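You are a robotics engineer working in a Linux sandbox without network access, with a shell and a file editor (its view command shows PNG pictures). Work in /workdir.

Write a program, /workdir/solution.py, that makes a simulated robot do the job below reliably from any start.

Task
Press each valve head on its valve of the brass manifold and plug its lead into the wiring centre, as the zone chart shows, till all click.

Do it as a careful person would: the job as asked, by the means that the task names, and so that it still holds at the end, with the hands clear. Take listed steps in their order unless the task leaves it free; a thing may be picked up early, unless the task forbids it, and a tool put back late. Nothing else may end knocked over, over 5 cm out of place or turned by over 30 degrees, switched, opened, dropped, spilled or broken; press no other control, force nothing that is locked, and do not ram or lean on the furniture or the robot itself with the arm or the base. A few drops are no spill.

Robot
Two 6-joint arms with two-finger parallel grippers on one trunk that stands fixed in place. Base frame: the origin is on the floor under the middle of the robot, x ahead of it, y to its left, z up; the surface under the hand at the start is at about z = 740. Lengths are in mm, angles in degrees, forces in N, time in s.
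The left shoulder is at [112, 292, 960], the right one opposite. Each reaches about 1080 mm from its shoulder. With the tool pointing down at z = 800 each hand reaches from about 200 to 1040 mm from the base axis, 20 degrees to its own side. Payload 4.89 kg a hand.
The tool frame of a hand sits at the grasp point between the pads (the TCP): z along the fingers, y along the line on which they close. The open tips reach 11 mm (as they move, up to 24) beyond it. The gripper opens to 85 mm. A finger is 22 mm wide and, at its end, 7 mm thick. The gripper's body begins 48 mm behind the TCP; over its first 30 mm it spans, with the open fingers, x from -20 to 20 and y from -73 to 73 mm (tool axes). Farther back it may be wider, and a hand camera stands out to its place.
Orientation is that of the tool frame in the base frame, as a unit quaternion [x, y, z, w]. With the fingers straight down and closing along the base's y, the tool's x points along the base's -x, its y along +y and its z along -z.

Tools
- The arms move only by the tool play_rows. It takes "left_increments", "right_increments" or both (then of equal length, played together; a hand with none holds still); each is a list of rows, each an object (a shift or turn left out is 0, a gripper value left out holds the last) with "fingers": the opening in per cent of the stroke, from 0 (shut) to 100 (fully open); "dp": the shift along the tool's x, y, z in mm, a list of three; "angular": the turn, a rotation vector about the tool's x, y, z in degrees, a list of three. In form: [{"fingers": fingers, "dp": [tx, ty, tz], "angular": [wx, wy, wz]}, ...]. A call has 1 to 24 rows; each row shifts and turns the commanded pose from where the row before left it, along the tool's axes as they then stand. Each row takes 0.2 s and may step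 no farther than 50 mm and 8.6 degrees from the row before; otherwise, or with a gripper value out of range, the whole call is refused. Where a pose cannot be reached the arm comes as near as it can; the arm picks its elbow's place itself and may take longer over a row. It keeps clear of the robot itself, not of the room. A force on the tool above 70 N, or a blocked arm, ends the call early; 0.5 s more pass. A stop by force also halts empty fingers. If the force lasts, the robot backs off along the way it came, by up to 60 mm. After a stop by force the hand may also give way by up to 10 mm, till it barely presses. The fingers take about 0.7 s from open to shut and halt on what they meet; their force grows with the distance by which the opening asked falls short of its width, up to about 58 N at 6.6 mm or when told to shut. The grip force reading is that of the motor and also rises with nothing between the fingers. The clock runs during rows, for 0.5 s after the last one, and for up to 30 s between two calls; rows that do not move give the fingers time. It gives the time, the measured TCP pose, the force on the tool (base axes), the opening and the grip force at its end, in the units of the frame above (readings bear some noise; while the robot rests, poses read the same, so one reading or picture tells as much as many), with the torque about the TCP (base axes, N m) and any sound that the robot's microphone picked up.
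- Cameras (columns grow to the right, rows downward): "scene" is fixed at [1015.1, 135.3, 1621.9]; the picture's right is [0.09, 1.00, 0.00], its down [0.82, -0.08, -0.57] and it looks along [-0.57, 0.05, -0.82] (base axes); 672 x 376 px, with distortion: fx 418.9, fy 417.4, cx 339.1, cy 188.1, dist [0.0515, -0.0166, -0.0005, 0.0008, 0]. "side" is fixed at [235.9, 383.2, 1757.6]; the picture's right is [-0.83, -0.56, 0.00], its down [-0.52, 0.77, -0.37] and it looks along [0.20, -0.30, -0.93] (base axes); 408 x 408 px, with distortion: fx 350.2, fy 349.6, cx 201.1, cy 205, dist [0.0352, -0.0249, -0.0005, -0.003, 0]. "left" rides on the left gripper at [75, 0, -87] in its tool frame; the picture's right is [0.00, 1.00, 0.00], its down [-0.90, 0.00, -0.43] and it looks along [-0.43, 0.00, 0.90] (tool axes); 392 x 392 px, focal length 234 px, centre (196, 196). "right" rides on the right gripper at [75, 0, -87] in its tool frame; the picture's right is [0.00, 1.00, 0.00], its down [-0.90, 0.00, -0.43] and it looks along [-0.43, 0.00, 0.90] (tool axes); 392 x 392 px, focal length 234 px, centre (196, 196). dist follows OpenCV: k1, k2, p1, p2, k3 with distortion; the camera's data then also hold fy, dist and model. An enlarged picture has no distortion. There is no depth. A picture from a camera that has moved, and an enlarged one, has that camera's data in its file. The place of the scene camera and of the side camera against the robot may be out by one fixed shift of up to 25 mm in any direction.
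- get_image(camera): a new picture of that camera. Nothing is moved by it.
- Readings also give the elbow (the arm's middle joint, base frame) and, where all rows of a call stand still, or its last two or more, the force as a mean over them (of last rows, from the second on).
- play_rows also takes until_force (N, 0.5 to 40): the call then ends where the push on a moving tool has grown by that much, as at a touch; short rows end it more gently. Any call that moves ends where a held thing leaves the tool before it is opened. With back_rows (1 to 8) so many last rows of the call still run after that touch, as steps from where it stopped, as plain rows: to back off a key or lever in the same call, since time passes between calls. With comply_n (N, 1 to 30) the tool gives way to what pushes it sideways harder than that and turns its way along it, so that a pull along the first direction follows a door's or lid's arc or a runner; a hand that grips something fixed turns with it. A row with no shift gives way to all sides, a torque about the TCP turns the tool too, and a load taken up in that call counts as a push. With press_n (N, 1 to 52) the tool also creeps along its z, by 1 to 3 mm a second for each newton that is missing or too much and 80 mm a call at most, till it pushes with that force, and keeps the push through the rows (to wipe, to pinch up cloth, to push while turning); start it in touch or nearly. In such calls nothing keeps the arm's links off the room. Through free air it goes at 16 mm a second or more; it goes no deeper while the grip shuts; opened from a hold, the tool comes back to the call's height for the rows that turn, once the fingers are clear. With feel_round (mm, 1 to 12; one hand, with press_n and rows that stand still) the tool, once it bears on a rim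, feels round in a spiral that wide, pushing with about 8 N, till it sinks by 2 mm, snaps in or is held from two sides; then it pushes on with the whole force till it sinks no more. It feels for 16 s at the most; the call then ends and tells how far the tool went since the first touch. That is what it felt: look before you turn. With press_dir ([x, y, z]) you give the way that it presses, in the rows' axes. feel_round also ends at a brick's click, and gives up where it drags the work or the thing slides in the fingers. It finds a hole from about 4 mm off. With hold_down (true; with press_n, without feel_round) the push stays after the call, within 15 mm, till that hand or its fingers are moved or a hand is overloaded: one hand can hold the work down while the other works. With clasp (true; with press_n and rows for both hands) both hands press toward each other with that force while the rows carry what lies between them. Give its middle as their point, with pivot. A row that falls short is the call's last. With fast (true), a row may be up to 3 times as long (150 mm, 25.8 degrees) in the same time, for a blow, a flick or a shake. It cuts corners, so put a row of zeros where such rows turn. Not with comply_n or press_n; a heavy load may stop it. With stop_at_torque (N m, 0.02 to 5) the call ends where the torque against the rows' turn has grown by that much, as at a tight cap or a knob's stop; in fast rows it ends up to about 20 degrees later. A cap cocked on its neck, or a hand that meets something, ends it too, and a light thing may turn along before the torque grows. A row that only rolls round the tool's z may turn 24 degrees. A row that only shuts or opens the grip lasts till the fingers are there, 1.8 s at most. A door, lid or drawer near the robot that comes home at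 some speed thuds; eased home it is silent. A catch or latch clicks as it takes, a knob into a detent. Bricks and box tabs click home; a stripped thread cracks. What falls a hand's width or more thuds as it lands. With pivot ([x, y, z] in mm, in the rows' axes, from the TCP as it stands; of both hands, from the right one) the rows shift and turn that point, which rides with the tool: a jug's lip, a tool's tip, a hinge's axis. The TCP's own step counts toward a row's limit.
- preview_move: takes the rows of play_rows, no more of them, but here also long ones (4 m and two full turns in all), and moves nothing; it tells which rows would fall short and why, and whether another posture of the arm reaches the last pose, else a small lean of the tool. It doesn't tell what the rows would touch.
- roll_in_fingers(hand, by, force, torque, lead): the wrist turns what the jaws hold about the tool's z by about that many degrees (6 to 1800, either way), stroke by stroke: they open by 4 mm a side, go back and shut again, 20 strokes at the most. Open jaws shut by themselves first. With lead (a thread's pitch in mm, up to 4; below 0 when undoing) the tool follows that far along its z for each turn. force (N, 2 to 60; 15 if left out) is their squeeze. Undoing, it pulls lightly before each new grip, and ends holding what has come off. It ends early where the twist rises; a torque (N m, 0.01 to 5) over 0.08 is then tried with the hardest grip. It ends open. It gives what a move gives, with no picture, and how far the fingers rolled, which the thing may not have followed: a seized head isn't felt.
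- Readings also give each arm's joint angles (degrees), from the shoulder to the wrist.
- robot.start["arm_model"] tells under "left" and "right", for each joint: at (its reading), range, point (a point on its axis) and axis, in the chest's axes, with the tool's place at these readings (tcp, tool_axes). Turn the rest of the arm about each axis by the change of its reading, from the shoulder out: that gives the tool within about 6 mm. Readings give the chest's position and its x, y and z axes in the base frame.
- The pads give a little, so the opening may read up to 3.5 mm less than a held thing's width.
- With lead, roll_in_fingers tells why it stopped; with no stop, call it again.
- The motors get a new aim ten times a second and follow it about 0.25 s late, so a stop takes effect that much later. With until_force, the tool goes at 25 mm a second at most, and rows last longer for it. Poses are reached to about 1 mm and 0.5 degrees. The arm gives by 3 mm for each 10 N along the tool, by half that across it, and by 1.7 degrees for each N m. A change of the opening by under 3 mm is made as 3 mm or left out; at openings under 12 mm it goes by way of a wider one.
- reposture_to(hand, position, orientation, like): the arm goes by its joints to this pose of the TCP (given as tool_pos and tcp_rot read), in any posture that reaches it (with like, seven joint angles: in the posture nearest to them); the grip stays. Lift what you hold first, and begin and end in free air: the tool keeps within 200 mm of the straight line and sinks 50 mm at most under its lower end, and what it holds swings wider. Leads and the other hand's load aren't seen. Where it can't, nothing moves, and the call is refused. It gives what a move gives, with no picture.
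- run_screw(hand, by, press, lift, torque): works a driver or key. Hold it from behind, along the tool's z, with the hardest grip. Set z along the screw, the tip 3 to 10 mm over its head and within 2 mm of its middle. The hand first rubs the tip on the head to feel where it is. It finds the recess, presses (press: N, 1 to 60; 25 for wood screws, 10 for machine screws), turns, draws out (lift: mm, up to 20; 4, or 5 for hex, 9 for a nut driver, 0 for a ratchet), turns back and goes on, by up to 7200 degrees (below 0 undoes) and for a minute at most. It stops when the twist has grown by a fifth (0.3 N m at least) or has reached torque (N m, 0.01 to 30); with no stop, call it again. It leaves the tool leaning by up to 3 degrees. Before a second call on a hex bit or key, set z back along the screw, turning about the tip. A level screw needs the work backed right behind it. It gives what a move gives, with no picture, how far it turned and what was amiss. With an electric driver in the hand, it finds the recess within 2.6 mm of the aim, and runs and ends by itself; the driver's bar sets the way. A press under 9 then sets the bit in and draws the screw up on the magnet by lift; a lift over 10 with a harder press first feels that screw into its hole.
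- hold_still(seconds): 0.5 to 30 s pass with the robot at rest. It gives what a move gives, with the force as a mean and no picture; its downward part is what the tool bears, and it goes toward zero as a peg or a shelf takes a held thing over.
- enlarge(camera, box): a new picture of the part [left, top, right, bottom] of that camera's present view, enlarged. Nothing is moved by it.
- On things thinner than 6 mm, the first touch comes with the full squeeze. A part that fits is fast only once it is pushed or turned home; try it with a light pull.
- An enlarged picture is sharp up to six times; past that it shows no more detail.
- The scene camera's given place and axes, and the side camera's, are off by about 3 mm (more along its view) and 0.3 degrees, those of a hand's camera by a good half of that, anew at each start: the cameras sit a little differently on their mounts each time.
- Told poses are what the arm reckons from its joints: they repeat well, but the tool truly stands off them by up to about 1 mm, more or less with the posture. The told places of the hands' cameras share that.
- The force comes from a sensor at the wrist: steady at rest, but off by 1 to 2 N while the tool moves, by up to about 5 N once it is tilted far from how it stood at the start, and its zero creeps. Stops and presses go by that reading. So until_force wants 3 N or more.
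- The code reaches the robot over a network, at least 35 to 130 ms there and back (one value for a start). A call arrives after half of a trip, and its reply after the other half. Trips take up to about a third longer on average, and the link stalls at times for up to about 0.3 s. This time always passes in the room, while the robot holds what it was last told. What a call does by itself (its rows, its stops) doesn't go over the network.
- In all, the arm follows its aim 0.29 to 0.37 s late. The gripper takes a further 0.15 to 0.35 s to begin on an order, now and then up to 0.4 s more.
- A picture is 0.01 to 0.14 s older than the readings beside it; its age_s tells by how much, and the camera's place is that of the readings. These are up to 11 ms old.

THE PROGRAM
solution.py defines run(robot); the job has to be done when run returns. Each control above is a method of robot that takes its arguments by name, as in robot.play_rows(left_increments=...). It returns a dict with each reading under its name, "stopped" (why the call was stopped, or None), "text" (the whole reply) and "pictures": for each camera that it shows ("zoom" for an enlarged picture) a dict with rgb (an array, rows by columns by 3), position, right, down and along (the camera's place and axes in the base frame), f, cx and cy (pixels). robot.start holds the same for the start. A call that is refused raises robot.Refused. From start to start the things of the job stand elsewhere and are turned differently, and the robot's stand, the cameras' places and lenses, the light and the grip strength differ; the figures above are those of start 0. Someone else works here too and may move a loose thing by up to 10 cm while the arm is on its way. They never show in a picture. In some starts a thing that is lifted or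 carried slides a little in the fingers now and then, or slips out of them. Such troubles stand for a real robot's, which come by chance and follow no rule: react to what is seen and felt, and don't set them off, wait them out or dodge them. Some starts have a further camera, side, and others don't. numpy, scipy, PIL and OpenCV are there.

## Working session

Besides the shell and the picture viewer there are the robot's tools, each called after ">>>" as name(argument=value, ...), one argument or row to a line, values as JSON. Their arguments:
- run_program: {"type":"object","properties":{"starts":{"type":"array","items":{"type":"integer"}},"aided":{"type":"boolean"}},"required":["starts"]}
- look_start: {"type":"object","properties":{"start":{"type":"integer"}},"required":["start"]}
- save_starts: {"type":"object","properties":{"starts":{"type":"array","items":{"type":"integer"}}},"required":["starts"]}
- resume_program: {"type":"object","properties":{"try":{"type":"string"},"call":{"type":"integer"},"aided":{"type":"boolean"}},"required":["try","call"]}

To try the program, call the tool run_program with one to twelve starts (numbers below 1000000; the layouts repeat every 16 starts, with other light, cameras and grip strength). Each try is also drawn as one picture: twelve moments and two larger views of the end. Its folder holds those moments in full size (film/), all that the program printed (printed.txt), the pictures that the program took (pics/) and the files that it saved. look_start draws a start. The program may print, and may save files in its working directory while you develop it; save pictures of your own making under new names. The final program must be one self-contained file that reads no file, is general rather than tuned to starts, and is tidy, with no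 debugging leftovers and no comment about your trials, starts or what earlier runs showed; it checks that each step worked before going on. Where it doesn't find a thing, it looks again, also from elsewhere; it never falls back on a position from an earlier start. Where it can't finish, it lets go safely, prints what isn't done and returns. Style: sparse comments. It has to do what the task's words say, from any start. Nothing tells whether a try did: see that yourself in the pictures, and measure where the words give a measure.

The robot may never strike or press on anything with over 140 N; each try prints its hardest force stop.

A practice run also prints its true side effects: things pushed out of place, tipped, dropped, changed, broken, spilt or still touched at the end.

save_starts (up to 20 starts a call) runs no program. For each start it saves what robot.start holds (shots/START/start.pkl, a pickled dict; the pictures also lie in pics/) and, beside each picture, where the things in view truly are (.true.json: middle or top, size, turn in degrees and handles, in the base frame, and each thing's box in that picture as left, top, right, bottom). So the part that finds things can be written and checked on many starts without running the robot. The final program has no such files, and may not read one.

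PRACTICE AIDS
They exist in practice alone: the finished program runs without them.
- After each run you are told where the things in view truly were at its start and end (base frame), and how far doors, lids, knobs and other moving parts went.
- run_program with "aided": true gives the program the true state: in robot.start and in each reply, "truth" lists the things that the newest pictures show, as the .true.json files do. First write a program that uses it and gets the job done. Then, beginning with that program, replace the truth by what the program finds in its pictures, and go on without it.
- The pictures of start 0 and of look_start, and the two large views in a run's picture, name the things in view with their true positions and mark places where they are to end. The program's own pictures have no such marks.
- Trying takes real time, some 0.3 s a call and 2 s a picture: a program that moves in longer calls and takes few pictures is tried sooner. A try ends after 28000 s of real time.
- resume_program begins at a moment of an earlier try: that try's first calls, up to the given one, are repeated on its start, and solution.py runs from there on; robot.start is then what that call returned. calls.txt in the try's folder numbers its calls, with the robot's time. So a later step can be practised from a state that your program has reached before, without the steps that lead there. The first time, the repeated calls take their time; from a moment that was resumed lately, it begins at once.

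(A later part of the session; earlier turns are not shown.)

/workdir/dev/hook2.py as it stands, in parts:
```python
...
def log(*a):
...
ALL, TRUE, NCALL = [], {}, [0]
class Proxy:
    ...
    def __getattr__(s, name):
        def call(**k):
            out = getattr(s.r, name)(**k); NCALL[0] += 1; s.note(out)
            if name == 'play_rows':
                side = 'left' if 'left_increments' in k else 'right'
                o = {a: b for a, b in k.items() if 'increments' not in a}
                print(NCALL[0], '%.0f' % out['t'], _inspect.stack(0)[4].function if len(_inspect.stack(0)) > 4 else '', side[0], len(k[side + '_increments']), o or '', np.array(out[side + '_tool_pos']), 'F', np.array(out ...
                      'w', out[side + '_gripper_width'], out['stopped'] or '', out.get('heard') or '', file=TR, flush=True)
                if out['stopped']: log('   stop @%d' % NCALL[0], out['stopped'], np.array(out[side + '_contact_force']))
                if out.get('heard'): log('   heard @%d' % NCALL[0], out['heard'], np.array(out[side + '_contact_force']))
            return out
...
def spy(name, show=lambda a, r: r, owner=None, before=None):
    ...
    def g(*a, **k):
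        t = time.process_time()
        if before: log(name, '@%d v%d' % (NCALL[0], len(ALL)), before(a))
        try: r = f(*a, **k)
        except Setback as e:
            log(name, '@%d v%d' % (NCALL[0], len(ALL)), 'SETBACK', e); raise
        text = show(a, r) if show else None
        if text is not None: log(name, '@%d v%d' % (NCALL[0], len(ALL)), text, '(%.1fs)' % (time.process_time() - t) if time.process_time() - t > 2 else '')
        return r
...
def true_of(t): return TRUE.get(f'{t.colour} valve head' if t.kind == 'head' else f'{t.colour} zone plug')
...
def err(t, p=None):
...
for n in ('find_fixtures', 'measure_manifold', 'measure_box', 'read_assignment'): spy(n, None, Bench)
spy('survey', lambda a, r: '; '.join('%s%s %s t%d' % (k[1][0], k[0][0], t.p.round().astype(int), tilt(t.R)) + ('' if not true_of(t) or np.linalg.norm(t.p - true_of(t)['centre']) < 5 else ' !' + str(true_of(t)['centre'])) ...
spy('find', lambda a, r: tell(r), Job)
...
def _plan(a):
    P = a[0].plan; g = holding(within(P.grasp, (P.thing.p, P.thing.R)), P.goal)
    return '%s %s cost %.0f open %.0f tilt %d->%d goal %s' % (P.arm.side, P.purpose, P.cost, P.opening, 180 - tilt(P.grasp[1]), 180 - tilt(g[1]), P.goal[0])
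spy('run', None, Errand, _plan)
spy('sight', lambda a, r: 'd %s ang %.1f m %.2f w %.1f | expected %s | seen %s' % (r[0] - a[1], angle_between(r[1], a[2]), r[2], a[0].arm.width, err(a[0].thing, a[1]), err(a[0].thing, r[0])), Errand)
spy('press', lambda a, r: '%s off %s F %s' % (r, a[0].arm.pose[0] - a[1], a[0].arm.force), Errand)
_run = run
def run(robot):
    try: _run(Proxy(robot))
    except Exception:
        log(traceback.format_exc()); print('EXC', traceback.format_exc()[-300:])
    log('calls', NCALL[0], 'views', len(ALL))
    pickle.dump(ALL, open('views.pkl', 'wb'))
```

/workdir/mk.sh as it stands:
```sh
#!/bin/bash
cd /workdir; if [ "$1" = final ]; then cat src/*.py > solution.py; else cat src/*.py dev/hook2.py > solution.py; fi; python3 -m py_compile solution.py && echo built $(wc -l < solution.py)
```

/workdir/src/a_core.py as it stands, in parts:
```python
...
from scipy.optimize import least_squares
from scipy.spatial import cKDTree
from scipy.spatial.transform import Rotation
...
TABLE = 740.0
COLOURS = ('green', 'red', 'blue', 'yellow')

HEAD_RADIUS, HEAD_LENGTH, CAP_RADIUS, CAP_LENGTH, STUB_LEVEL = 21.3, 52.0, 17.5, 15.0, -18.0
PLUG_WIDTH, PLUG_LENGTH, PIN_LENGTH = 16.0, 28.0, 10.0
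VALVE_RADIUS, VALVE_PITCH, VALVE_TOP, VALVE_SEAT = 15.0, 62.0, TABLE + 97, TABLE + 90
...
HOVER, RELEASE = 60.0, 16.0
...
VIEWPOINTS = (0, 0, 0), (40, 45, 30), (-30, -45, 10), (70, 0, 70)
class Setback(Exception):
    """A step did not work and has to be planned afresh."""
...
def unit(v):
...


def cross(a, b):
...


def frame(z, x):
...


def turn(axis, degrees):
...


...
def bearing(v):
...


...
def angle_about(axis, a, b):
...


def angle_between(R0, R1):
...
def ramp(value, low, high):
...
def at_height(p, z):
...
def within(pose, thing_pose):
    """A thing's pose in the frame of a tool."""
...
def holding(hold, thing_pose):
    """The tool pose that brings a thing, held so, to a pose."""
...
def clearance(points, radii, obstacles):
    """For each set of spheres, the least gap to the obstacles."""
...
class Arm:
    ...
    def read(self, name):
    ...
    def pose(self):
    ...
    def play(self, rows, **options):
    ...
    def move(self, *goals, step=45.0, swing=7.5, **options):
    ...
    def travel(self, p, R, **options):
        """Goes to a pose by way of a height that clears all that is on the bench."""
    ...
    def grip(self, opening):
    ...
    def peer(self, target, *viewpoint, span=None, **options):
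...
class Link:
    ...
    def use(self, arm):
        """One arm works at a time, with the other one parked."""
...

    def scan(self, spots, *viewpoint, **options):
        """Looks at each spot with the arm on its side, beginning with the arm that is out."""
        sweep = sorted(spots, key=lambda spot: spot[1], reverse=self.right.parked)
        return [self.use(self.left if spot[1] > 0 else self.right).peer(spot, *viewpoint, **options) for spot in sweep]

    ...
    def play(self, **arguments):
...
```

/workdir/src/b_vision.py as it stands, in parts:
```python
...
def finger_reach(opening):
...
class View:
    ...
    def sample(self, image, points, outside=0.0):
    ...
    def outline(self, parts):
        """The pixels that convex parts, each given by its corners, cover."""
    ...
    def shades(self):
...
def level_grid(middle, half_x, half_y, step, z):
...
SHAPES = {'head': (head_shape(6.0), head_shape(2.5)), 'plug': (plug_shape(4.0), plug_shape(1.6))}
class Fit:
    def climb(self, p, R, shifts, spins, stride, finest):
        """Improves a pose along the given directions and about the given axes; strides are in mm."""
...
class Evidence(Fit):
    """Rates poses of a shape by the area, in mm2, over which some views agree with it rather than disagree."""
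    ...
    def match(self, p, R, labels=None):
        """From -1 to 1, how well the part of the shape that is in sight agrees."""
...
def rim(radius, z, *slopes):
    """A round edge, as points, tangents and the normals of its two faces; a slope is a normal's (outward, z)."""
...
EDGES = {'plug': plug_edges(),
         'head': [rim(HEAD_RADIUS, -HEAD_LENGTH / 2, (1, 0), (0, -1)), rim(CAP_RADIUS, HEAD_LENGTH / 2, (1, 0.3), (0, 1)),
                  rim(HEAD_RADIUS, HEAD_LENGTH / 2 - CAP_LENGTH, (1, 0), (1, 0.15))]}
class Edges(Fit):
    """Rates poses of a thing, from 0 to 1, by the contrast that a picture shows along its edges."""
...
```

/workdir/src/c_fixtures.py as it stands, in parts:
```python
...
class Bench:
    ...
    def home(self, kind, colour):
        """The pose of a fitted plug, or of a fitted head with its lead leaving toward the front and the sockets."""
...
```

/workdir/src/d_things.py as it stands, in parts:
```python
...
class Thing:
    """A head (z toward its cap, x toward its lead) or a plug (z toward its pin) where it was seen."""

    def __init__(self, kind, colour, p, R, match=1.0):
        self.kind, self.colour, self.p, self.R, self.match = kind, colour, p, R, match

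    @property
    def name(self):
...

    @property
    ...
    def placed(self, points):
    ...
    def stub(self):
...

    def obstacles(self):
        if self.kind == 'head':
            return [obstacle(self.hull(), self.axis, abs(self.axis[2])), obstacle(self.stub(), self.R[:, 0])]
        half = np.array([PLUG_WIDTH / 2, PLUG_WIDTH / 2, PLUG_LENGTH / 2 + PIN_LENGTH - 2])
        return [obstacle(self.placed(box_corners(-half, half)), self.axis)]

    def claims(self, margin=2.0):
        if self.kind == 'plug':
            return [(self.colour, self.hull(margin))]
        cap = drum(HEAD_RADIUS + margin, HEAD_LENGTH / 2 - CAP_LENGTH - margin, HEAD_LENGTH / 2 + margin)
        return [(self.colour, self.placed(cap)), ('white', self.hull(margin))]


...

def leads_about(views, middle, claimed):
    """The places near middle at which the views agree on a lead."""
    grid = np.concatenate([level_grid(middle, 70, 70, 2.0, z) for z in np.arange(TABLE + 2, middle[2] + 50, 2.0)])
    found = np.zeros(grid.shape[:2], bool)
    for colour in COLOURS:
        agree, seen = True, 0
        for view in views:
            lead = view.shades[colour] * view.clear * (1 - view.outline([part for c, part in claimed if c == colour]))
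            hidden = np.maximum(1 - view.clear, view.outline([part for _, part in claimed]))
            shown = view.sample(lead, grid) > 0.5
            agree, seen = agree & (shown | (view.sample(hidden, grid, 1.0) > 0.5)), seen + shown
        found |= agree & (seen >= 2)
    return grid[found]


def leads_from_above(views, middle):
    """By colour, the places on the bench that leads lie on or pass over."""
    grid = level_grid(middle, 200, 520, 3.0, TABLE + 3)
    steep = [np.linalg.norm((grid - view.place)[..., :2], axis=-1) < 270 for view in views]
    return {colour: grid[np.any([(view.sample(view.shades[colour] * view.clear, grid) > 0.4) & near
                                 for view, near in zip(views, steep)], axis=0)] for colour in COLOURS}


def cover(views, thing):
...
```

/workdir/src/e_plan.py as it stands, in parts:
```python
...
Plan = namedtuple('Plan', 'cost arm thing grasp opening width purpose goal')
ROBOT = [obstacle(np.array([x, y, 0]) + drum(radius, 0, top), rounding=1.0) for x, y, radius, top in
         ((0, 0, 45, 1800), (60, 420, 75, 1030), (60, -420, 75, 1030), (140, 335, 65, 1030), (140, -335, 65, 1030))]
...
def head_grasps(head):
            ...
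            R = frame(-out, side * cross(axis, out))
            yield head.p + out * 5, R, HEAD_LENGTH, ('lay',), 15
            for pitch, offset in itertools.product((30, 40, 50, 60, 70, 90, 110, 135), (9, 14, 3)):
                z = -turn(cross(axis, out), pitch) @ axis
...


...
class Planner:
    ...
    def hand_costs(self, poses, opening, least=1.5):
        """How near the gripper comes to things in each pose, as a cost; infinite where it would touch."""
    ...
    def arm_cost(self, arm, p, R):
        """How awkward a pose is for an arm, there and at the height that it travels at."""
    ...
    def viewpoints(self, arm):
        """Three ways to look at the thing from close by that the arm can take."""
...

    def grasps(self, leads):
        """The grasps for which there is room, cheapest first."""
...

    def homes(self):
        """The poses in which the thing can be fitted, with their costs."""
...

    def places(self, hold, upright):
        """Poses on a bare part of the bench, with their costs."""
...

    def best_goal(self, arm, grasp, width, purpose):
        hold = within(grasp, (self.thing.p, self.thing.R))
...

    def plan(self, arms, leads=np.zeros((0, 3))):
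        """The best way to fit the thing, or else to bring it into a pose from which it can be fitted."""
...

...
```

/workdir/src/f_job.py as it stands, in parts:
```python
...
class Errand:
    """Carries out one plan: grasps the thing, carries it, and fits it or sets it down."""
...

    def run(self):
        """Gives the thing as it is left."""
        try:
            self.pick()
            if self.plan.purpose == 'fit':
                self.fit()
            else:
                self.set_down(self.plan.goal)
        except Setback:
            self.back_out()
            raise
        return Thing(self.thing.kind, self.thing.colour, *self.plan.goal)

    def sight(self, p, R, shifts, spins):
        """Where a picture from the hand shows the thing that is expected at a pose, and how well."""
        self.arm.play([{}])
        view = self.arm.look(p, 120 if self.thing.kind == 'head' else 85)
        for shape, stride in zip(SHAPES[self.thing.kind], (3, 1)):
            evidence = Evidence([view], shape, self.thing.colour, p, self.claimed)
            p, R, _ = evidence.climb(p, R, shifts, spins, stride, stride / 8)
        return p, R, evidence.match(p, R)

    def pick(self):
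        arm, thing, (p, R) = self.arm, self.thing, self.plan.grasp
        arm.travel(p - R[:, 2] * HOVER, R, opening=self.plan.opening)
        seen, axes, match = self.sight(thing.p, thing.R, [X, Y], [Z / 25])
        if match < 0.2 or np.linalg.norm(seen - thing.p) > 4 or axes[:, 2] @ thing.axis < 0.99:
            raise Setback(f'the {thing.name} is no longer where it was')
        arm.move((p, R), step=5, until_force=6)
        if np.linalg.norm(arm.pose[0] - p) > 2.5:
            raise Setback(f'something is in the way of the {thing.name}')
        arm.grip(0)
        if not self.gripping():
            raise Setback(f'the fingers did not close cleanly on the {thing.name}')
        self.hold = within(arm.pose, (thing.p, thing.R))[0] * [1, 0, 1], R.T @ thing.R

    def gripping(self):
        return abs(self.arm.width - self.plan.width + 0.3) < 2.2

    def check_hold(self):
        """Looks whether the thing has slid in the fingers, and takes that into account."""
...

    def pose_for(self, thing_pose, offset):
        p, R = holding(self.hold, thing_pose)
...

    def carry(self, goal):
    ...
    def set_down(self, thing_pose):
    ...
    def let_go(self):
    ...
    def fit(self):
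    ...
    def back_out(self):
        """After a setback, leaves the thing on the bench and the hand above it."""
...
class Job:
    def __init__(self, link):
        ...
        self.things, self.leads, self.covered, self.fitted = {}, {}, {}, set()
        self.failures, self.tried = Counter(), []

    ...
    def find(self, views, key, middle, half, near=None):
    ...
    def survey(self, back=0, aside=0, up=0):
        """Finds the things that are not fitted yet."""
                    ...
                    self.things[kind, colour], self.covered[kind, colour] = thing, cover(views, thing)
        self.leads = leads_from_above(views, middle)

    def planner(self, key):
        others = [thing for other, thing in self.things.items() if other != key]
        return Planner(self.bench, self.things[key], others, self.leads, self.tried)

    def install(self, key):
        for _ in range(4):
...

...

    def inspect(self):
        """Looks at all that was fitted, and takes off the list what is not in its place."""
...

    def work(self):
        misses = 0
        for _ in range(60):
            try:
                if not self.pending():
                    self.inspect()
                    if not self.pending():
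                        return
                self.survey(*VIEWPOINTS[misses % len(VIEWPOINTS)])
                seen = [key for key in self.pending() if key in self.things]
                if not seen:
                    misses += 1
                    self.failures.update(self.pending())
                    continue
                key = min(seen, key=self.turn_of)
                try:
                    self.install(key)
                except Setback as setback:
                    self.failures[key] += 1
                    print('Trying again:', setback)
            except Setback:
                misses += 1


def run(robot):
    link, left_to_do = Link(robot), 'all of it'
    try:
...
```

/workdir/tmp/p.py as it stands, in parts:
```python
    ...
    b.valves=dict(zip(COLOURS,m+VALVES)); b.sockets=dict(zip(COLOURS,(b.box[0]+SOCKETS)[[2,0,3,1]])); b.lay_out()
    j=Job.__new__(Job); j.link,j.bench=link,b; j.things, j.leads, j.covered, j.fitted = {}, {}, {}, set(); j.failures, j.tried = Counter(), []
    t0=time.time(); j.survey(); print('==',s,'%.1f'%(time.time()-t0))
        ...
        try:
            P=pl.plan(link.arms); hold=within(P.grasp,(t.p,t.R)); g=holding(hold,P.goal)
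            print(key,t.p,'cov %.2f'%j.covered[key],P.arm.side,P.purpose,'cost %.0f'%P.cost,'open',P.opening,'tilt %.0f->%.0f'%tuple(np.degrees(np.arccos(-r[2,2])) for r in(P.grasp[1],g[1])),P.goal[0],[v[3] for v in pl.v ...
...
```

```bash
cd /workdir && python3 - <<'EOF'
def edit(p,*pairs):
    s=open(p).read()
    for a,b in pairs:
        assert s.count(a)==1,(p,a,s.count(a)); s=s.replace(a,b)
    open(p,'w').write(s)
def between(p,a,b):
    s=open(p).read(); i=s.index(a); return s[i:s.index(b,i)] if b else s[i:]
edit('src/a_core.py',("21.3, 52.0, 17.5, 15.0, -18.0","21.3, 52.0, 18.1, 14.0, -18.0"),
     ("from scipy.spatial import","from scipy.sparse.csgraph import dijkstra\nfrom scipy.spatial import"),
     ("PLUG_WIDTH, PLUG_LENGTH, PIN_LENGTH = 16.0, 28.0, 10.0","PLUG_WIDTH, PLUG_LENGTH, PIN_LENGTH, LEAD_WIDTH = 16.0, 28.0, 10.0, 4.4"))
edit('src/b_vision.py',("rim(HEAD_RADIUS, -HEAD_LENGTH / 2, (1, 0), (0, -1))","rim(HEAD_RADIUS - 0.3, -HEAD_LENGTH / 2, (1, 0), (0, -1))"))
edit('src/d_things.py',(between('src/d_things.py','def leads_about','def leads_from_above'),'''def leads_about(views, middle, claimed):
    """By colour, the places near middle at which the views agree on a lead."""
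    grid = np.concatenate([level_grid(middle, 90, 90, 2.0, z) for z in np.arange(TABLE + 2, middle[2] + 70, 2.0)])
    hidden = [view.sample(np.maximum(1 - view.clear, view.outline([part for _, part in claimed])), grid, 1.0) > 0.5
              for view in views]
    found = {}
    for colour in COLOURS:
        own = [part for c, part in claimed if c == colour]
        shown = np.array([view.sample(view.shades[colour] * view.clear * (1 - view.outline(own)), grid) > 0.5 for view in views])
        found[colour] = grid[(shown | hidden).all(axis=0) & (shown.sum(axis=0) >= 2)]
    return found


def along_lead(points, start):
    """How far each point of a lead lies along it from start; gaps count the more, the wider they are."""
    tree = cKDTree(points)
    gaps = tree.sparse_distance_matrix(tree, 30).tocsr()
    gaps.data *= np.maximum(gaps.data / 8, 1)
    distance, first = tree.query(start)
    return distance + dijkstra(gaps, indices=first)


'''))
edit('src/e_plan.py',
(between('src/e_plan.py','    def grasps(self, leads)','    def homes'),'''    def snagging(self, leads, p, R, width, opening):
        """The cost of the leads that lie where the fingers go."""
        x, y, z = np.abs((leads - p) @ R + [0, 0, 20]).T
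        in_way = (x < 13) & (y > width / 2 - 6) & (y < opening / 2 + 14) & (z < finger_reach(width) + 20)
        failures = sum(np.linalg.norm(p - q) < 12 and angle_between(R, S) < 14 for q, S in self.tried)
        return 60 * ramp((in_way & (y < opening / 2 + 3)).sum(), 0, 25) + 15 * ramp(in_way.sum(), 0, 40) + 25 * failures

    def approach_costs(self, poses, width, opening):
        return np.max([self.hand_costs([(p - R[:, 2] * back, R) for p, R in poses], span)
                       for back, span in ((0, width), (0, opening), (HOVER / 2, opening), (HOVER, opening))], axis=0)

    def grasps(self, leads):
        """The grasps for which there is room, cheapest first."""
        thing, found = self.thing, []
        options = [grasp for grasp in (head_grasps if thing.kind == 'head' else plug_grasps)(thing) if grasp[1][2, 2] < -0.45]
        leads = np.vstack([*leads.values(), thing.stub() if thing.kind == 'head' else np.zeros(3)])
        for width, (gap, extra) in itertools.product({grasp[2] for grasp in options}, ((9, 0), (4.5, 6))):
            batch, opening = [grasp for grasp in options if grasp[2] == width], width + 2 * gap
            for (p, R, _, purposes, cost), crowding in zip(batch, self.approach_costs([grasp[:2] for grasp in batch], width, opening)):
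                if np.isfinite(crowding):
                    cost += crowding + extra + self.snagging(leads, p, R, width, opening) + 40 * abs(R[2, 1])
                    found.append((cost, (p, R), opening, width, purposes))
        return sorted(found, key=lambda grasp: grasp[0])

    def tows(self, arm, leads):
        """Plans to pinch the thing's lead and pull it out into the open."""
        thing, opening = self.thing, 18.0
        own = leads.get(thing.colour, np.zeros((0, 3)))
        own = own[np.unique(own // 4, axis=0, return_index=True)[1]]
        if len(own) < 10:
            return
        foreign = np.vstack([np.zeros(3), *(points for colour, points in leads.items() if colour != thing.colour)])
        start = thing.placed(np.array([HEAD_RADIUS, 0, STUB_LEVEL]) if thing.kind == 'head' else -Z * PLUG_LENGTH / 2)
        spots = [self.bench.spots[k] for k, _ in self.open_spots(away=70)]
        for point, slack in zip(own, along_lead(own, start)):
            stretch = own[np.linalg.norm(own - point, axis=1) < 12]
            if not 25 < slack < 400 or len(stretch) < 5:
                continue
            _, extents, (tangent, *_) = np.linalg.svd(stretch - stretch.mean(axis=0), full_matrices=False)
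            middle = stretch.mean(axis=0)
            p = at_height(middle, max(middle[2] - 4, TABLE + 2) + finger_reach(0))
            for R in (frame(-Z, tangent), frame(-Z, -tangent)) if abs(tangent[2]) < 0.6 else ():
                cost = (slack / 4 + (middle[2] - TABLE) / 2 + 40 * extents[1] / extents[0] + self.arm_cost(arm, p, R)
                        + self.approach_costs([(p, R)], 0, opening)[0] + self.snagging(foreign, p, R, 0, opening))
                for spot in spots if np.isfinite(cost) else ():
                    end = at_height(spot + unit(spot - at_height(thing.p, TABLE)) * min(slack, 150), TABLE + 45)
                    if end[0] > self.bench.edge + 20 and np.isfinite(self.arm_cost(arm, end, R) + self.hand_costs([(end, R)], opening)[0]):
                        yield Plan(DETOURS[thing.kind]['tow'] + cost, arm, thing, (p, R), opening, LEAD_WIDTH, 'tow', (end, R))
                        break

'''),
(between('src/e_plan.py','    def places(self','    def best_goal'),'''    def open_spots(self, away=0.0):
        """Indices of some bare spots on the bench, with their costs."""
        thing, spots = self.thing, self.bench.spots
        distances = np.linalg.norm((spots - thing.p)[:, :2], axis=1)
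        costs = (45 * ramp(cKDTree(self.leads).query(spots)[0], 32, 18)
                 + 80 * ramp(clearance(spots[:, None], 0, self.obstacles), 80, 30) ** 2
                 + distances / 12 + 100 * (distances < away)
                 + np.linalg.norm((spots - self.bench.home(thing.kind, thing.colour)[0])[:, :2], axis=1) / 25
                 + 30 * ramp(spots[:, 0] - self.bench.edge, 130, 50))
        for _ in range(8):
            best = np.argmin(costs)
            yield best, costs[best]
            costs[np.linalg.norm(spots - spots[best], axis=1) < 45] = np.inf

    def places(self, hold, upright):
        """Poses on a bare part of the bench, with their costs."""
        thing, axis = self.thing, hold[1][:, 2]
        up = axis if upright else unit(axis * axis[2] - Z)
        level = frame(up, Y if abs(up[1]) < 0.7 else X).T @ hold[1]
        height = HEAD_LENGTH / 2 if upright else HEAD_RADIUS if thing.kind == 'head' else PLUG_WIDTH / 2
        turns = [turn(Z, yaw) @ level for yaw in range(0, 360, 20)]
        swings = [abs(bearing(R[:, 2])) if thing.kind == 'plug' else angle_between(R, thing.R) for R in turns]
        return [((self.bench.spots[k] + Z * height, R), cost + swing / 6)
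                for k, cost in self.open_spots() for R, swing in zip(turns, swings)]

'''),
(between('src/e_plan.py','    def plan(self','    def way'),'''    def plan(self, arms, leads):
        """The best way to fit the thing, or else to bring it into a pose from which it can be fitted; or None."""
        grasps, plans = self.grasps(leads) if self.thing.match else [], []
        for (purpose, detour), arm in itertools.product(DETOURS[self.thing.kind].items(), arms):
            if any(plan.cost < detour for plan in plans):
                break
            if purpose == 'tow':
                plans += self.tows(arm, leads)
            usable = ((cost + self.arm_cost(arm, *grasp), grasp, opening, width)
                      for cost, grasp, opening, width, purposes in grasps if purpose in purposes)
            usable = sorted(itertools.islice((option for option in usable if np.isfinite(option[0])), 40),
                            key=lambda option: option[0])
            for cost, grasp, opening, width in usable[:24 if purpose == 'fit' else 6]:
                further, goal = self.best_goal(arm, grasp, width, purpose)
                if goal is not None:
                    plans.append(Plan(detour + cost + further, arm, self.thing, grasp, opening, width, purpose, goal))
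        return min(plans, key=lambda plan: plan.cost, default=None)

'''),
("ROBOT = [","DETOURS = {'head': {'fit': 0, 'stand': 70, 'lay': 170, 'tow': 300}, 'plug': {'fit': 0, 'lay': 60, 'tow': 90}}\nROBOT = ["),
("            yield head.p + out * 5, R, HEAD_LENGTH, ('lay',), 15\n","            for aside in (0, -10, 10):\n                yield head.p + out * 5 + R[:, 0] * aside, R, HEAD_LENGTH, ('lay',), 15 + abs(aside)\n"),
)
edit('src/f_job.py',
(between('src/f_job.py','    def run(self)','    def pose_for'),'''    def run(self):
        """Gives the thing as it is left, or None if that is not known."""
        if self.plan.purpose == 'tow':
            return self.tow()
        try:
            self.pick()
            if self.plan.purpose == 'fit':
                self.fit()
            else:
                self.set_down(self.plan.goal)
        except Setback:
            self.back_out()
            raise
        return Thing(self.thing.kind, self.thing.colour, *self.plan.goal)

    def look(self, p):
        self.arm.play([{}])
        return self.arm.look(p, 120 if self.thing.kind == 'head' else 85)

    def check_place(self):
        thing, view = self.thing, self.look(self.thing.p)
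        p, R = thing.p, thing.R
        for shape, stride in zip(SHAPES[thing.kind], (3, 1)):
            evidence = Evidence([view], shape, thing.colour, thing.p, self.claimed)
            p, R, _ = evidence.climb(p, R, [X, Y], [Z / 25], stride, stride / 8)
        if evidence.match(p, R) < 0.2 or np.linalg.norm(p - thing.p) > 4 or R[:, 2] @ thing.axis < 0.99:
            raise Setback(f'the {thing.name} is no longer where it was')

    def pick(self):
        arm, thing, (p, R) = self.arm, self.thing, self.plan.grasp
        arm.travel(p - R[:, 2] * HOVER, R, opening=self.plan.opening)
        self.check_place()
        arm.move((p, R), step=5, until_force=6)
        if np.linalg.norm(arm.pose[0] - p) > 2.5:
            raise Setback(f'something is in the way of the {thing.name}')
        arm.grip(0)
        if not self.gripping():
            raise Setback(f'the fingers did not close cleanly on the {thing.name}')
        self.hold = within(arm.pose, (thing.p, thing.R))[0] * [1, 0, 1], R.T @ thing.R

    def tow(self):
        arm, (p, R) = self.arm, self.plan.grasp
        arm.travel(p + Z * HOVER, R, opening=self.plan.opening)
        try:
            if arm.move((p + Z * 5, R), step=10, until_force=6):
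                raise Setback(f'something is in the way of the {self.thing.colour} lead')
            if arm.move((p - Z * 4, R), step=2, until_force=3):
                arm.move((arm.pose[0] + Z * 0.5, R))
            arm.grip(0)
            self.hold = Z * finger_reach(0), np.eye(3)
            self.carry(self.plan.goal)
        finally:
            self.let_go()

    def gripping(self):
        return abs(self.arm.width - self.plan.width + 0.3) < 2.2

    def sight_hold(self, p, R):
        """The shift and the turn about the line of the fingers that a picture shows the held thing to have made."""
        kind, view, pivot = self.thing.kind, self.look(p), self.arm.pose[1][:, 1]
        ray = unit(p - view.place)
        shifts, spins = [cross(pivot, ray), pivot / 2], [pivot / 14]
        if kind == 'head':
            shifts.append(2 * ray)
        else:
            R = frame(R[:, 2], cross(pivot, R[:, 2]))
        coloured = Evidence([view], SHAPES[kind][0], self.thing.colour, p, self.claimed)
        fits = [(p, R), coloured.climb(p, R, shifts, spins, 4, 0.5)]
        for blur, stride in ((3.0, 1.0), (1.3, 0.4)):
            edges = Edges(view, kind, blur)
            fits = [edges.climb(*fit[:2], shifts, spins, stride, 0.1) for fit in fits]
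        seen, turned, contrast = fits[fits[1][2] > fits[0][2] + 0.02]
        if contrast < 0.5 or coloured.match(seen, turned, ['own']) < -0.3:
            raise Setback(f'the {self.thing.name} sits askew in the fingers')
        return seen - p - pivot * ((seen - p) @ pivot), angle_about(pivot, R[:, 2], turned[:, 2]), contrast

    def check_hold(self):
        """Looks whether the thing has slid in the fingers, and takes that into account."""
        if not self.gripping():
            raise Setback(f'the {self.thing.name} slipped')
        place, axes = self.arm.pose
        p, R = place + axes @ self.hold[0], axes @ self.hold[1]
        shift, angle, _ = self.sight_hold(p, R)
        if np.linalg.norm(shift) > 2 or abs(angle) > 4.5:
            self.hold = within(self.arm.pose, (p + shift, turn(axes[:, 1], angle) @ R))
        if self.thing.kind == 'plug' and self.plan.purpose == 'fit' and (np.linalg.norm(shift) > 5 or abs(angle) > 25):
            raise Setback(f'the {self.thing.name} has slid too far in the fingers')

'''),
(between('src/f_job.py','    def install(self','    def inspect'),'''    def lead_end(self, key):
        """Where the lead of a thing that is not to be seen ends, or None."""
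        points = self.leads[key[1]]
        partner = self.things.get(('plug' if key[0] == 'head' else 'head', key[1]))
        if partner is None or len(points) < 20:
            return None
        along = along_lead(points, at_height(partner.p, TABLE))
        return Thing(*key, points[np.argmax(np.where(along < 900, along, 0))] + Z * 5, np.eye(3), match=0.0)

    def install(self, key):
        for _ in range(4):
            planner, near = self.planner(key), self.things[key].p
            plan = planner.plan(self.link.arms, {})
            arm = self.link.use(plan.arm if plan else self.link.on_side(near))
            views = [arm.peer(near, *viewpoint, span=190) for viewpoint in planner.viewpoints(arm)]
            thing = self.find(views, key, near, (70, 70), near)
            if thing is None and self.failures[key] % 2 == 0:
                raise Setback(f'the {self.things[key].name} is not where it was')
            self.things[key] = thing or Thing(*key, near, np.eye(3), match=0.0)
            planner, leads = self.planner(key), leads_about(views, near, self.claims())
            plan = planner.plan([arm], leads)
            if plan is None:
                raise Setback(f'there is no room to grasp the {self.things[key].name}')
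            self.tried.append(plan.grasp)
            self.things[key] = Errand(plan, planner, self.claims(key), self.failures[key]).run()
            if plan.purpose == 'fit':
                self.fitted.add(key)
            if plan.purpose in ('fit', 'tow'):
                return
        raise Setback(f'the {self.things[key].name} does not come to rest as it should')

    def pending(self):
        """What can be done next; a plug only once its head is on."""
        keys = [('plug' if ('head', colour) in self.fitted else 'head', colour) for colour in COLOURS]
        return [key for key in keys if key not in self.fitted and self.rounds[key] < 10]

    def turn_of(self, key):
        """Heads that could fall or that block the sockets go first; then the leads with the least way to span."""
        thing, bench = self.things[key], self.bench
        order = np.linalg.norm(bench.sockets[key[1]] - bench.valves[key[1]])
        if key[0] == 'head':
            blocking = np.linalg.norm((thing.p - list(bench.sockets.values()))[:, :2], axis=1).min() < 110
            order += 100 - 450 * blocking - 600 * ramp(thing.p[0] - bench.edge, 75, 45)
        return order + 800 * self.covered.get(key, 0) + 50 * self.failures[key] + 300 * (not thing.match)

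'''),
(between('src/f_job.py','    def work(self)','def run(robot)'),'''    def work(self):
        while True:
            try:
                if not self.pending():
                    self.inspect()
                    if not self.pending():
                        return
                self.survey(*VIEWPOINTS[self.failures.total() % len(VIEWPOINTS)])
                key = min((key for key in self.pending() if key in self.things), key=self.turn_of, default=None)
            except Setback:
                key = None
            if key is None:
                if not self.pending():
                    return
                self.rounds.update(self.pending())
                self.failures.update(self.pending())
                continue
            try:
                self.rounds[key] += 1
                self.install(key)
            except Setback as setback:
                self.failures[key] += 1
                print('Trying again:', setback)


'''),
("self.failures, self.tried = Counter(), []","self.rounds, self.failures, self.tried = Counter(), Counter(), []"),
("        self.leads = leads_from_above(views, middle)\n","""        self.leads = leads_from_above(views, middle)
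        guesses = {key: self.lead_end(key) for key in self.pending() if key not in self.things}
        self.things.update({key: thing for key, thing in guesses.items() if thing is not None})
"""),
)
edit('src/a_core.py',("    def scan(self, spots","    def on_side(self, spot):\n        return self.left if spot[1] > 0 else self.right\n\n    def scan(self, spots"),
("self.use(self.left if spot[1] > 0 else self.right)","self.use(self.on_side(spot))"))
edit('src/d_things.py',("""    def obstacles(self):
""","""    def obstacles(self):
        if not self.match:
            return []
"""),("""    def claims(self, margin=2.0):
""","""    def claims(self, margin=2.0):
        if not self.match:
            return []
"""),('''(z toward its pin) where it was seen."""''','''(z toward its pin) where it was seen.

    With a match of 0 its place is only a guess.
    """'''))
edit('dev/hook2.py',(between('dev/hook2.py',"spy('sight'","spy('press'"),'''def _sh(a, r):
    e = a[0]; return 'd %s ang %.1f c %.2f w %.1f | nominal %s | seen %s' % (r[0], r[1], r[2], e.arm.width, err(e.thing, a[1]), err(e.thing, a[1] + r[0])[:22])
spy('sight_hold', _sh, Errand)
spy('grip', lambda a, r: 'w %.1f z %.1f' % (a[0].width, a[0].pose[0][2]) if a[1] == 0 and a[0].width < 14 else None, Arm)
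'''),("    P = a[0].plan; g = holding(within(P.grasp, (P.thing.p, P.thing.R)), P.goal)\n","    P = a[0].plan; g = P.goal if P.purpose == 'tow' else holding(within(P.grasp, (P.thing.p, P.thing.R)), P.goal)\n"),
("'%s %s cost %.0f open %.0f tilt %d->%d goal %s' % (P.arm.side,","'%s %s %s cost %.0f open %.0f tilt %d->%d goal %s' % (P.grasp[0], P.arm.side,"),
("log('   stop @%d' % NCALL[0], out['stopped'],","log('   stop @%d' % NCALL[0], out['stopped'][:90].replace('the force on the tool changed by as much as was asked; the co', 'touch '),"),
("' !' + str(true_of(t)['centre']))","' !' + str(true_of(t)['centre'])) + ('' if t.match else ' GUESS')"),
("    log('calls', NCALL[0], 'views', len(ALL))\n","    log('calls', NCALL[0], 'views', len(ALL))\n    for v in ALL:\n        if 'persist' in v['tag'] or 'tune' in v['tag']: v['pic'] = dict(v['pic'], rgb=v['pic']['rgb'][:2, :2])\n"),
)
EOF
python3 --version; ./mk.sh; sed -i 's/j.failures, j.tried = Counter(), \[\]/j.rounds, j.failures, j.tried = Counter(), Counter(), []/; s/pl.plan(link.arms)/pl.plan(link.arms,{})/; s/except Setback as e/except (Setback,AttributeError) as e/' tmp/p.py; python3 tmp/p.py 17 27
```

```text
Python 3.13.15
built 1777
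== 17 4.3
('head', 'green') [673.3 -91.7 761.3] cov 0.00 left lay cost 255 open 61.0 tilt 0->nan [625.  -85.  761.3] [-75, -30, 15] 0.4s
('head', 'red') [445.9  53.3 761.3] cov 0.00 left stand cost 109 open 60.6 tilt 40->50 [585.  35. 766.] [-75, -30, 15] 0.7s
('head', 'blue') [423.9 -75.7 761.3] cov 0.00 left stand cost 115 open 60.6 tilt 40->50 [585.  25. 766.] [-75, -30, 15] 0.8s
('head', 'yellow') [571.2 138.1 766. ] cov 0.00 left fit cost 2 open 60.6 tilt 0->0 [725.  57. 856.] [-75, -30, 15] 0.8s
('plug', 'green') [513.3 105.5 748. ] cov 0.00 left lay cost 112 open 34.0 tilt 15->15 [575.  35. 748.] [-75, -30, 15] 0.3s
('plug', 'red') [544.2 -64.1 748. ] cov 0.00 left lay cost 75 open 34.0 tilt 12->12 [575. -75. 748.] [-75, -30, 15] 0.7s
('plug', 'blue') [ 498.3 -114.1  748. ] cov 0.00 left fit cost 15 open 34.0 tilt 30->30 [ 686.  -275.   784.4] [-75, -30, 15] 0.3s
('plug', 'yellow') [625.3 137.6 748. ] cov 0.00 left fit cost 35 open 25.0 tilt 30->30 [ 686.  -175.   784.4] [-75, -30, 15] 0.1s
== 27 4.1
('head', 'green') [371.6   2.9 761.3] cov 0.00 left stand cost 112 open 60.6 tilt 40->50 [475. 165. 766.] [-75, -30, 15] 0.8s
('head', 'red') [ 572.7 -149.6  761.3] 'NoneType' object has no attribute 'grasp'
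('head', 'blue') [405.8 -81.9 761.3] cov 0.00 left stand cost 108 open 60.6 tilt 40->50 [435. -95. 766.] [-75, -30, 15] 0.8s
('head', 'yellow') [489.3  -6.1 761.3] cov 0.00 right stand cost 123 open 60.6 tilt 30->60 [485. -35. 766.] [-75, -30, 15] 0.7s
('plug', 'green') [413.9  80.2 748. ] cov 0.00 right fit cost 13 open 34.0 tilt 30->30 [ 586.  -325.   784.4] [-75, -30, 15] 0.3s
('plug', 'red') [ 509.3 -182.9  749. ] 'NoneType' object has no attribute 'grasp'
('plug', 'blue') [356.  -99.5 748. ] cov 0.00 left fit cost 44 open 25.0 tilt 42->42 [ 586.  -375.   784.4] [-75, -30, 15] 0.1s
('plug', 'yellow') [500.9  60.7 747.2] 'NoneType' object has no attribute 'grasp'
/workdir/tmp/p.py:16: RuntimeWarning: invalid value encountered in arccos
  print(key,t.p,'cov %.2f'%j.covered[key],P.arm.side,P.purpose,'cost %.0f'%P.cost,'open',P.opening,'tilt %.0f->%.0f'%tuple(np.degrees(np.arccos(-r[2,2])) for r in(P.grasp[1],g[1])),P.goal[0],[v[3] for v in pl.viewpoints(P.arm)],'%.1fs'%(time.time()-t0))
```

>>> run_program(
  starts=[1,3,10,11],
  aided=true,
)

```text
start 1: the program ran to its end; ended at 191 s after 117 calls; force stops 0; side effects: ufh blue head is still touched; picture: runs/013_start1/film.png
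truly, at the start (base frame, mm): green valve lead middle [612.0, 32.0, 753.0]; green valve head middle [674.0, -91.0, 761.0], turned -166.0 degrees; green zone plug middle [513.0, 106.0, 748.0], turned 180.0 degrees; red valve lead middle [511.0, -119.0, 744.0]; red valve head middle [446.0, 53.0, 761.0], turned 176.0 degrees; red zone plug middle [545.0, -64.0, 748.0], turned -11.0 degrees; blue valve lead middle [477.0, -260.0, 744.0]; blue valve head middle [425.0, -75.0, 761.0], turned -85.0 degrees; blue zone plug middle [499.0, -114.0, 748.0], turned -6.0 degrees; yellow valve lead middle [628.0, 304.0, 743.0]; yellow valve head middle [572.0, 138.0, 766.0], turned 170.0 degrees; yellow zone plug middle [624.0, 138.0, 748.0], turned 170.0 degrees
truly, at the end (base frame, mm): green valve lead middle [612.0, 32.0, 753.0]; green valve head middle [674.0, -91.0, 761.0], turned -166.0 degrees; green zone plug middle [513.0, 106.0, 748.0], turned 180.0 degrees; red valve lead middle [511.0, -118.0, 743.0]; red valve head middle [446.0, 53.0, 761.0], turned 176.0 degrees; red zone plug middle [545.0, -64.0, 748.0], turned -11.0 degrees; blue valve lead middle [436.0, -123.0, 748.0]; blue valve head middle [579.0, 34.0, 796.0], turned -96.0 degrees; blue zone plug middle [499.0, -113.0, 748.0], turned -4.0 degrees; yellow valve lead middle [628.0, 304.0, 743.0]; yellow valve head middle [572.0, 138.0, 766.0], turned 170.0 degrees; yellow zone plug middle [624.0, 138.0, 748.0], turned 170.0 degrees; zone chart middle [926.0, -59.0, 876.0], turned -91.0 degrees
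EXC  in g
    try: r = f(*a, **k)
             ~^^^^^^^^^
  File "solution.py", line 1451, in sight_hold
    seen, turned, contrast = fits[fits[1][2] > fits[0][2] + 0.02]
                             ~~~~^^^^^^^^^^^^^^^^^^^^^^^^^^^^^^^^
TypeError: list indices must be integers or slices, not numpy.bool

start 3: the program ran to its end; ended at 171 s after 121 calls; force stops 0; side effects: none; picture: runs/013_start3/film.png
truly, at the start (base frame, mm): green valve lead middle [451.0, 16.0, 760.0]; green valve head middle [494.0, -131.0, 766.0], turned 124.0 degrees; green zone plug middle [458.0, 84.0, 748.0], turned 180.0 degrees; red valve lead middle [569.0, -172.0, 747.0]; red valve head middle [604.0, -62.0, 761.0], turned -169.0 degrees; red zone plug middle [559.0, -79.0, 748.0], turned -8.0 degrees; blue valve lead middle [425.0, -213.0, 744.0]; blue valve head middle [346.0, -60.0, 761.0], turned -29.0 degrees; blue zone plug middle [440.0, -88.0, 748.0], turned -1.0 degrees; yellow valve lead middle [509.0, 227.0, 749.0]; yellow valve head middle [390.0, 66.0, 761.0], turned -166.0 degrees; yellow zone plug middle [566.0, 88.0, 748.0], turned 172.0 degrees
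truly, at the end (base frame, mm): green valve lead middle [451.0, 16.0, 760.0]; green valve head middle [494.0, -131.0, 766.0], turned 124.0 degrees; green zone plug middle [458.0, 84.0, 748.0], turned 180.0 degrees; red valve lead middle [569.0, -172.0, 747.0]; red valve head middle [604.0, -62.0, 761.0], turned -169.0 degrees; red zone plug middle [559.0, -79.0, 748.0], turned -8.0 degrees; blue valve lead middle [425.0, -213.0, 744.0]; blue valve head middle [346.0, -60.0, 761.0], turned -29.0 degrees; blue zone plug middle [440.0, -88.0, 748.0], turned -1.0 degrees; yellow valve lead middle [509.0, 227.0, 749.0]; yellow valve head middle [390.0, 66.0, 761.0], turned -166.0 degrees; yellow zone plug middle [566.0, 88.0, 748.0], turned 172.0 degrees
Trying again: the arm fell short
The left arm could not be parked.
Not done: the green head, the red head, the blue head, the yellow head, the green plug, the red plug, the blue plug, the yellow plug.

start 10: the program ran to its end; ended at 177 s after 116 calls; force stops 0; side effects: ufh blue head is still touched; picture: runs/013_start10/film.png
truly, at the start (base frame, mm): green valve lead middle [266.0, 173.0, 744.0]; green valve head middle [339.0, 26.0, 761.0], turned 12.0 degrees; green zone plug middle [327.0, 126.0, 748.0], turned 169.0 degrees; red valve lead middle [383.0, -245.0, 744.0]; red valve head middle [472.0, -129.0, 761.0], turned 171.0 degrees; red zone plug middle [410.0, -84.0, 748.0], turned 0.0 degrees; blue valve lead middle [358.0, -125.0, 751.0]; blue valve head middle [237.0, -66.0, 761.0], turned 59.0 degrees; blue zone plug middle [317.0, -111.0, 748.0], turned -2.0 degrees; yellow valve lead middle [331.0, 212.0, 747.0]; yellow valve head middle [248.0, 56.0, 762.0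], turned 173.0 degrees; yellow zone plug middle [394.0, 162.0, 748.0], turned -162.0 degrees; zone chart middle [691.0, 0.0, 876.0], turned -91.0 degrees
truly, at the end (base frame, mm): green valve lead middle [266.0, 173.0, 744.0]; green valve head middle [339.0, 26.0, 761.0], turned 12.0 degrees; green zone plug middle [327.0, 126.0, 748.0], turned 169.0 degrees; red valve lead middle [394.0, -265.0, 745.0]; red valve head middle [475.0, -130.0, 762.0], turned 171.0 degrees; red zone plug middle [385.0, -137.0, 748.0], turned 41.0 degrees; blue valve lead middle [414.0, -213.0, 747.0]; blue valve head middle [309.0, -255.0, 795.0], turned 82.0 degrees; blue zone plug middle [368.0, -184.0, 748.0], turned 5.0 degrees; yellow valve lead middle [331.0, 213.0, 747.0]; yellow valve head middle [249.0, 58.0, 763.0], turned 111.0 degrees; yellow zone plug middle [394.0, 162.0, 748.0], turned -162.0 degrees
EXC  in g
    try: r = f(*a, **k)
             ~^^^^^^^^^
  File "solution.py", line 1451, in sight_hold
    seen, turned, contrast = fits[fits[1][2] > fits[0][2] + 0.02]
                             ~~~~^^^^^^^^^^^^^^^^^^^^^^^^^^^^^^^^
TypeError: list indices must be integers or slices, not numpy.bool

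start 11: the program ran to its end; ended at 356 s after 212 calls; force stops 0; side effects: ufh red head is still touched; picture: runs/013_start11/film.png
truly, at the start (base frame, mm): green valve lead middle [455.0, 118.0, 745.0]; green valve head middle [373.0, 2.0, 761.0], turned 109.0 degrees; green zone plug middle [414.0, 79.0, 748.0], turned -169.0 degrees; red valve lead middle [484.0, -303.0, 746.0]; red valve head middle [573.0, -150.0, 761.0], turned 167.0 degrees; red zone plug middle [510.0, -184.0, 748.0], turned 0.0 degrees; blue valve lead middle [417.0, -238.0, 745.0]; blue valve head middle [407.0, -83.0, 762.0], turned -50.0 degrees; blue zone plug middle [357.0, -101.0, 748.0], turned -1.0 degrees; yellow valve lead middle [562.0, 83.0, 757.0]; yellow valve head middle [490.0, -7.0, 761.0], turned -94.0 degrees; yellow zone plug middle [502.0, 60.0, 748.0], turned 169.0 degrees; zone chart middle [854.0, 25.0, 876.0], turned -104.0 degrees
truly, at the end (base frame, mm): green valve lead middle [455.0, 118.0, 745.0]; green valve head middle [373.0, 2.0, 761.0], turned 109.0 degrees; green zone plug middle [414.0, 79.0, 748.0], turned -169.0 degrees; red valve lead middle [377.0, -352.0, 746.0]; red valve head middle [511.0, -214.0, 795.0], turned -100.0 degrees; red zone plug middle [527.0, -380.0, 748.0], turned -71.0 degrees; blue valve lead middle [417.0, -237.0, 745.0]; blue valve head middle [407.0, -83.0, 762.0], turned -50.0 degrees; blue zone plug middle [357.0, -101.0, 748.0], turned -1.0 degrees; yellow valve lead middle [562.0, 83.0, 757.0]; yellow valve head middle [490.0, -7.0, 761.0], turned -94.0 degrees; yellow zone plug middle [502.0, 60.0, 748.0], turned 169.0 degrees; zone chart middle [854.0, 25.0, 876.0], turned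 -104.0 degrees
Trying again: the red head is no longer where it was
EXC  in g
    try: r = f(*a, **k)
             ~^^^^^^^^^
  File "solution.py", line 1451, in sight_hold
    seen, turned, contrast = fits[fits[1][2] > fits[0][2] + 0.02]
                             ~~~~^^^^^^^^^^^^^^^^^^^^^^^^^^^^^^^^
TypeError: list indices must be integers or slices, not numpy.bool
```

```bash
cd /workdir; ls runs | tail -4
```

```text
013_start1
013_start10
013_start11
013_start3
```

```bash
cd /workdir && sed -i 's/seen, turned, contrast = fits\[fits\[1\]\[2\] > fits\[0\]\[2\] + 0.02\]/seen, turned, contrast = fits[1] if fits[1][2] > fits[0][2] + 0.02 else fits[0]/' src/f_job.py && cut -c1-200 runs/013_start3/log.txt | head -20; grep -v '^#' runs/013_start3/trace.txt | sed -n '72,88p' | cut -c1-200; echo; cut -c1-220 runs/013_start11/log.txt | head -24
```

```text
__init__ @84 v26 (array([674.9, 150.2, 740. ]), array([ 650.1, -198.1,  740. ]), array([932.6, 137.6, 879. ]), np.float64(337.3500000000007), np.float64(0.04), np.float64(0.1)) (3.9s)
survey @97 v30 rh [605 -61 761] t90; bh [347 -58 761] t90; yh [391  66 761] t90; gh [ 494 -129  766] t180; gp [458  85 748] t90; rp [561 -77 748] t90; bp [441 -86 748] t90; yp [567  89 750] t92 (4.3s)
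install @97 v30 ======== ('head', 'blue')
find @107 v33 blue head [345.5 -59.9 761.3] tilt 90 ax -120 ex -30 m 0.89 err [-0.5  0.1  0.3] T90/-29.0 
run @107 v33 [337.4 -73.8 769.7] left stand cost 117 open 61 tilt 40->50 goal [517.4 176.  766. ]
run @110 v33 SETBACK the arm fell short
install @110 v33 SETBACK the arm fell short
survey @111 v33 SETBACK the arm fell short
survey @112 v33 SETBACK the arm fell short
survey @113 v33 SETBACK the arm fell short
survey @114 v33 SETBACK the arm fell short
survey @115 v33 SETBACK the arm fell short
survey @116 v33 SETBACK the arm fell short
survey @117 v33 SETBACK the arm fell short
survey @118 v33 SETBACK the arm fell short
survey @119 v33 SETBACK the arm fell short
survey @120 v33 SETBACK the arm fell short
inspect @120 v33 fitted 0 
calls 121 views 33
103 150 install l 1  [411.8 -96.  929.4] F [ 1.4 -0.4  0.1] w 85.1  
105 153 move l 8  [299.1 -70.5 929.7] F [1.9 0.5 0.7] w 85.1  
106 154 install l 1  [299.1 -70.5 929.7] F [1.7 0.6 0.7] w 85.1  
108 158 move l 12  [ 317.2 -107.1  880.7] F [ 1.1 -1.3  0.9] w 61.1  
109 159 g l 1  [ 317.2 -107.   880.8] F [ 1.2 -1.5  1.2] w 77.1  
110 160 move l 4 {'until_force': 12} [ 316.7 -109.2  883.7] F [ 0.5 -1.6 -0.3] w 77.1  
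111 162 move l 14  [ 316.7 -109.4  884.6] F [ 1.2 -1.4  0.3] w 85.1  
112 162 move l 14  [ 316.7 -109.4  884.6] F [ 1.3 -1.6  0.2] w 85.1  
113 163 move l 14  [ 316.7 -109.4  884.6] F [ 1.5 -1.5  0.1] w 85.1  
114 164 move l 14  [ 316.7 -109.4  884.6] F [ 1.1 -1.7  0.1] w 85.1  
115 165 move l 14  [ 316.7 -109.4  884.6] F [ 1.3 -1.8  0.3] w 85.1  
116 166 move l 14  [ 316.7 -109.4  884.6] F [ 0.9 -1.7  0.2] w 85.1  
117 167 move l 14  [ 316.7 -109.4  884.6] F [ 1.1 -1.5  0.1] w 85.1  
118 168 move l 14  [ 316.7 -109.4  884.6] F [ 1.3 -1.6  0. ] w 85.1  
119 169 move l 14  [ 316.7 -109.4  884.6] F [ 1.2 -1.7  0.2] w 85.1  
120 170 move l 14  [ 316.7 -109.4  884.6] F [ 1.2 -1.7  0. ] w 85.1  
121 171 move l 20  [ 316.7 -109.4  884.6] F [ 1.3 -1.5  0.2] w 85.1  

__init__ @84 v26 (array([624.9,  50.7, 740. ]), array([ 599.5, -299.5,  740. ]), array([862.8,  22.6, 879. ]), np.float64(290.6000000000006), np.float64(0.12), np.float64(0.1)) (4.0s)
survey @97 v30 gh [372   3 761] t90; rh [ 573 -149  761] t90; bh [407 -82 761] t90; yh [490  -6 761] t90; gp [414  81 748] t90; rp [ 510 -182  748] t90; bp [357 -99 748] t90; yp [501  61 748] t91 (4.0s)
install @97 v30 ======== ('head', 'red')
find @106 v33 red head [ 573.2 -149.5  761.3] tilt 90 ax 77 ex 167 m 0.86 err [0.2 0.5 0.3] T90/167.0 
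run @106 v33 [ 511.3 -227.8  770.4] right tow cost 375 open 18 tilt 0->0 goal [ 423.4 -448.5  785. ]
grip @110 v33 w 2.3 z 765.6 
survey @129 v37 gh [372   3 761] t90; rh [ 575 -153  761] t90; bh [407 -82 761] t90; yh [490  -6 761] t90; gp [415  80 748] t90; rp [ 528 -380  748] t90; bp [356 -99 748] t90; yp [501  61 749] t92 (4.2s)
install @129 v37 ======== ('head', 'red')
find @140 v40 red head [ 574.4 -153.5  761.3] tilt 90 ax 71 ex 161 m 0.91 err [0.4 0.5 0.3] T90/-19.0 
run @140 v40 [ 529.6 -163.1  803.4] right tow cost 351 open 18 tilt 0->0 goal [ 507.4 -266.7  785. ]
grip @144 v40 w 2.1 z 799.7 
survey @163 v44 gh [372   3 761] t90; rh [ 546 -233  761] t90; bh [406 -82 761] t90; yh [490  -5 761] t90; gp [414  80 748] t90; rp [ 528 -379  748] t90; bp [357 -99 748] t90; yp [501  61 749] t92 (4.0s)
install @163 v44 ======== ('head', 'red')
find @173 v47 red head [ 546.  -234.4  761.3] tilt 90 ax 109 ex -161 m 0.92 err [ 0.   0.6 -0.7] T90/19.0 
run @173 v47 [ 538.7 -213.3  768.4] right stand cost 127 open 52 tilt 50->40 goal [ 510.6 -214.4  766. ]
run @178 v48 SETBACK the red head is no longer where it was
install @178 v48 SETBACK the red head is no longer where it was
survey @192 v52 gh [372   3 761] t90; rh [ 546 -233  761] t90; bh [407 -82 761] t90; yh [490  -5 761] t90; gp [414  81 748] t90; rp [ 528 -379  748] t90; bp [356 -99 748] t90; yp [501  61 748] t90 (3.9s)
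install @192 v52 ======== ('head', 'red')
find @202 v55 red head [ 546.1 -234.2  761.3] tilt 90 ax 109 ex -161 m 0.92 err [ 0.1  0.8 -0.7] T90/19.0 
run @202 v55 [ 538.7 -213.   768.4] right stand cost 127 open 52 tilt 50->40 goal [ 510.6 -214.4  766. ]
Traceback (most recent call last):
  File "solution.py", line 1771, in run
    try: _run(Proxy(robot))
```

```bash
cd /workdir && cat > solution.py <<'EOF'
import numpy as np
from scipy.spatial.transform import Rotation
def run(robot):
    s = robot.start
    print(s['text'][:900]); print(list(s))
    R = Rotation.from_quat(s['left_tcp_rot']).as_matrix(); print(R.round(2))
    for d in ([0,0,40],[40,0,0],[0,40,0],[0,0,-30]):
        r = robot.preview_move(left_increments=[{'dp': (R.T @ d).tolist()}]*2)
        print(d, {k: v for k, v in r.items() if k not in ('text',)} if d[2] == 40 else '', r['text'][:700])
EOF
```

```text
(no output)
```

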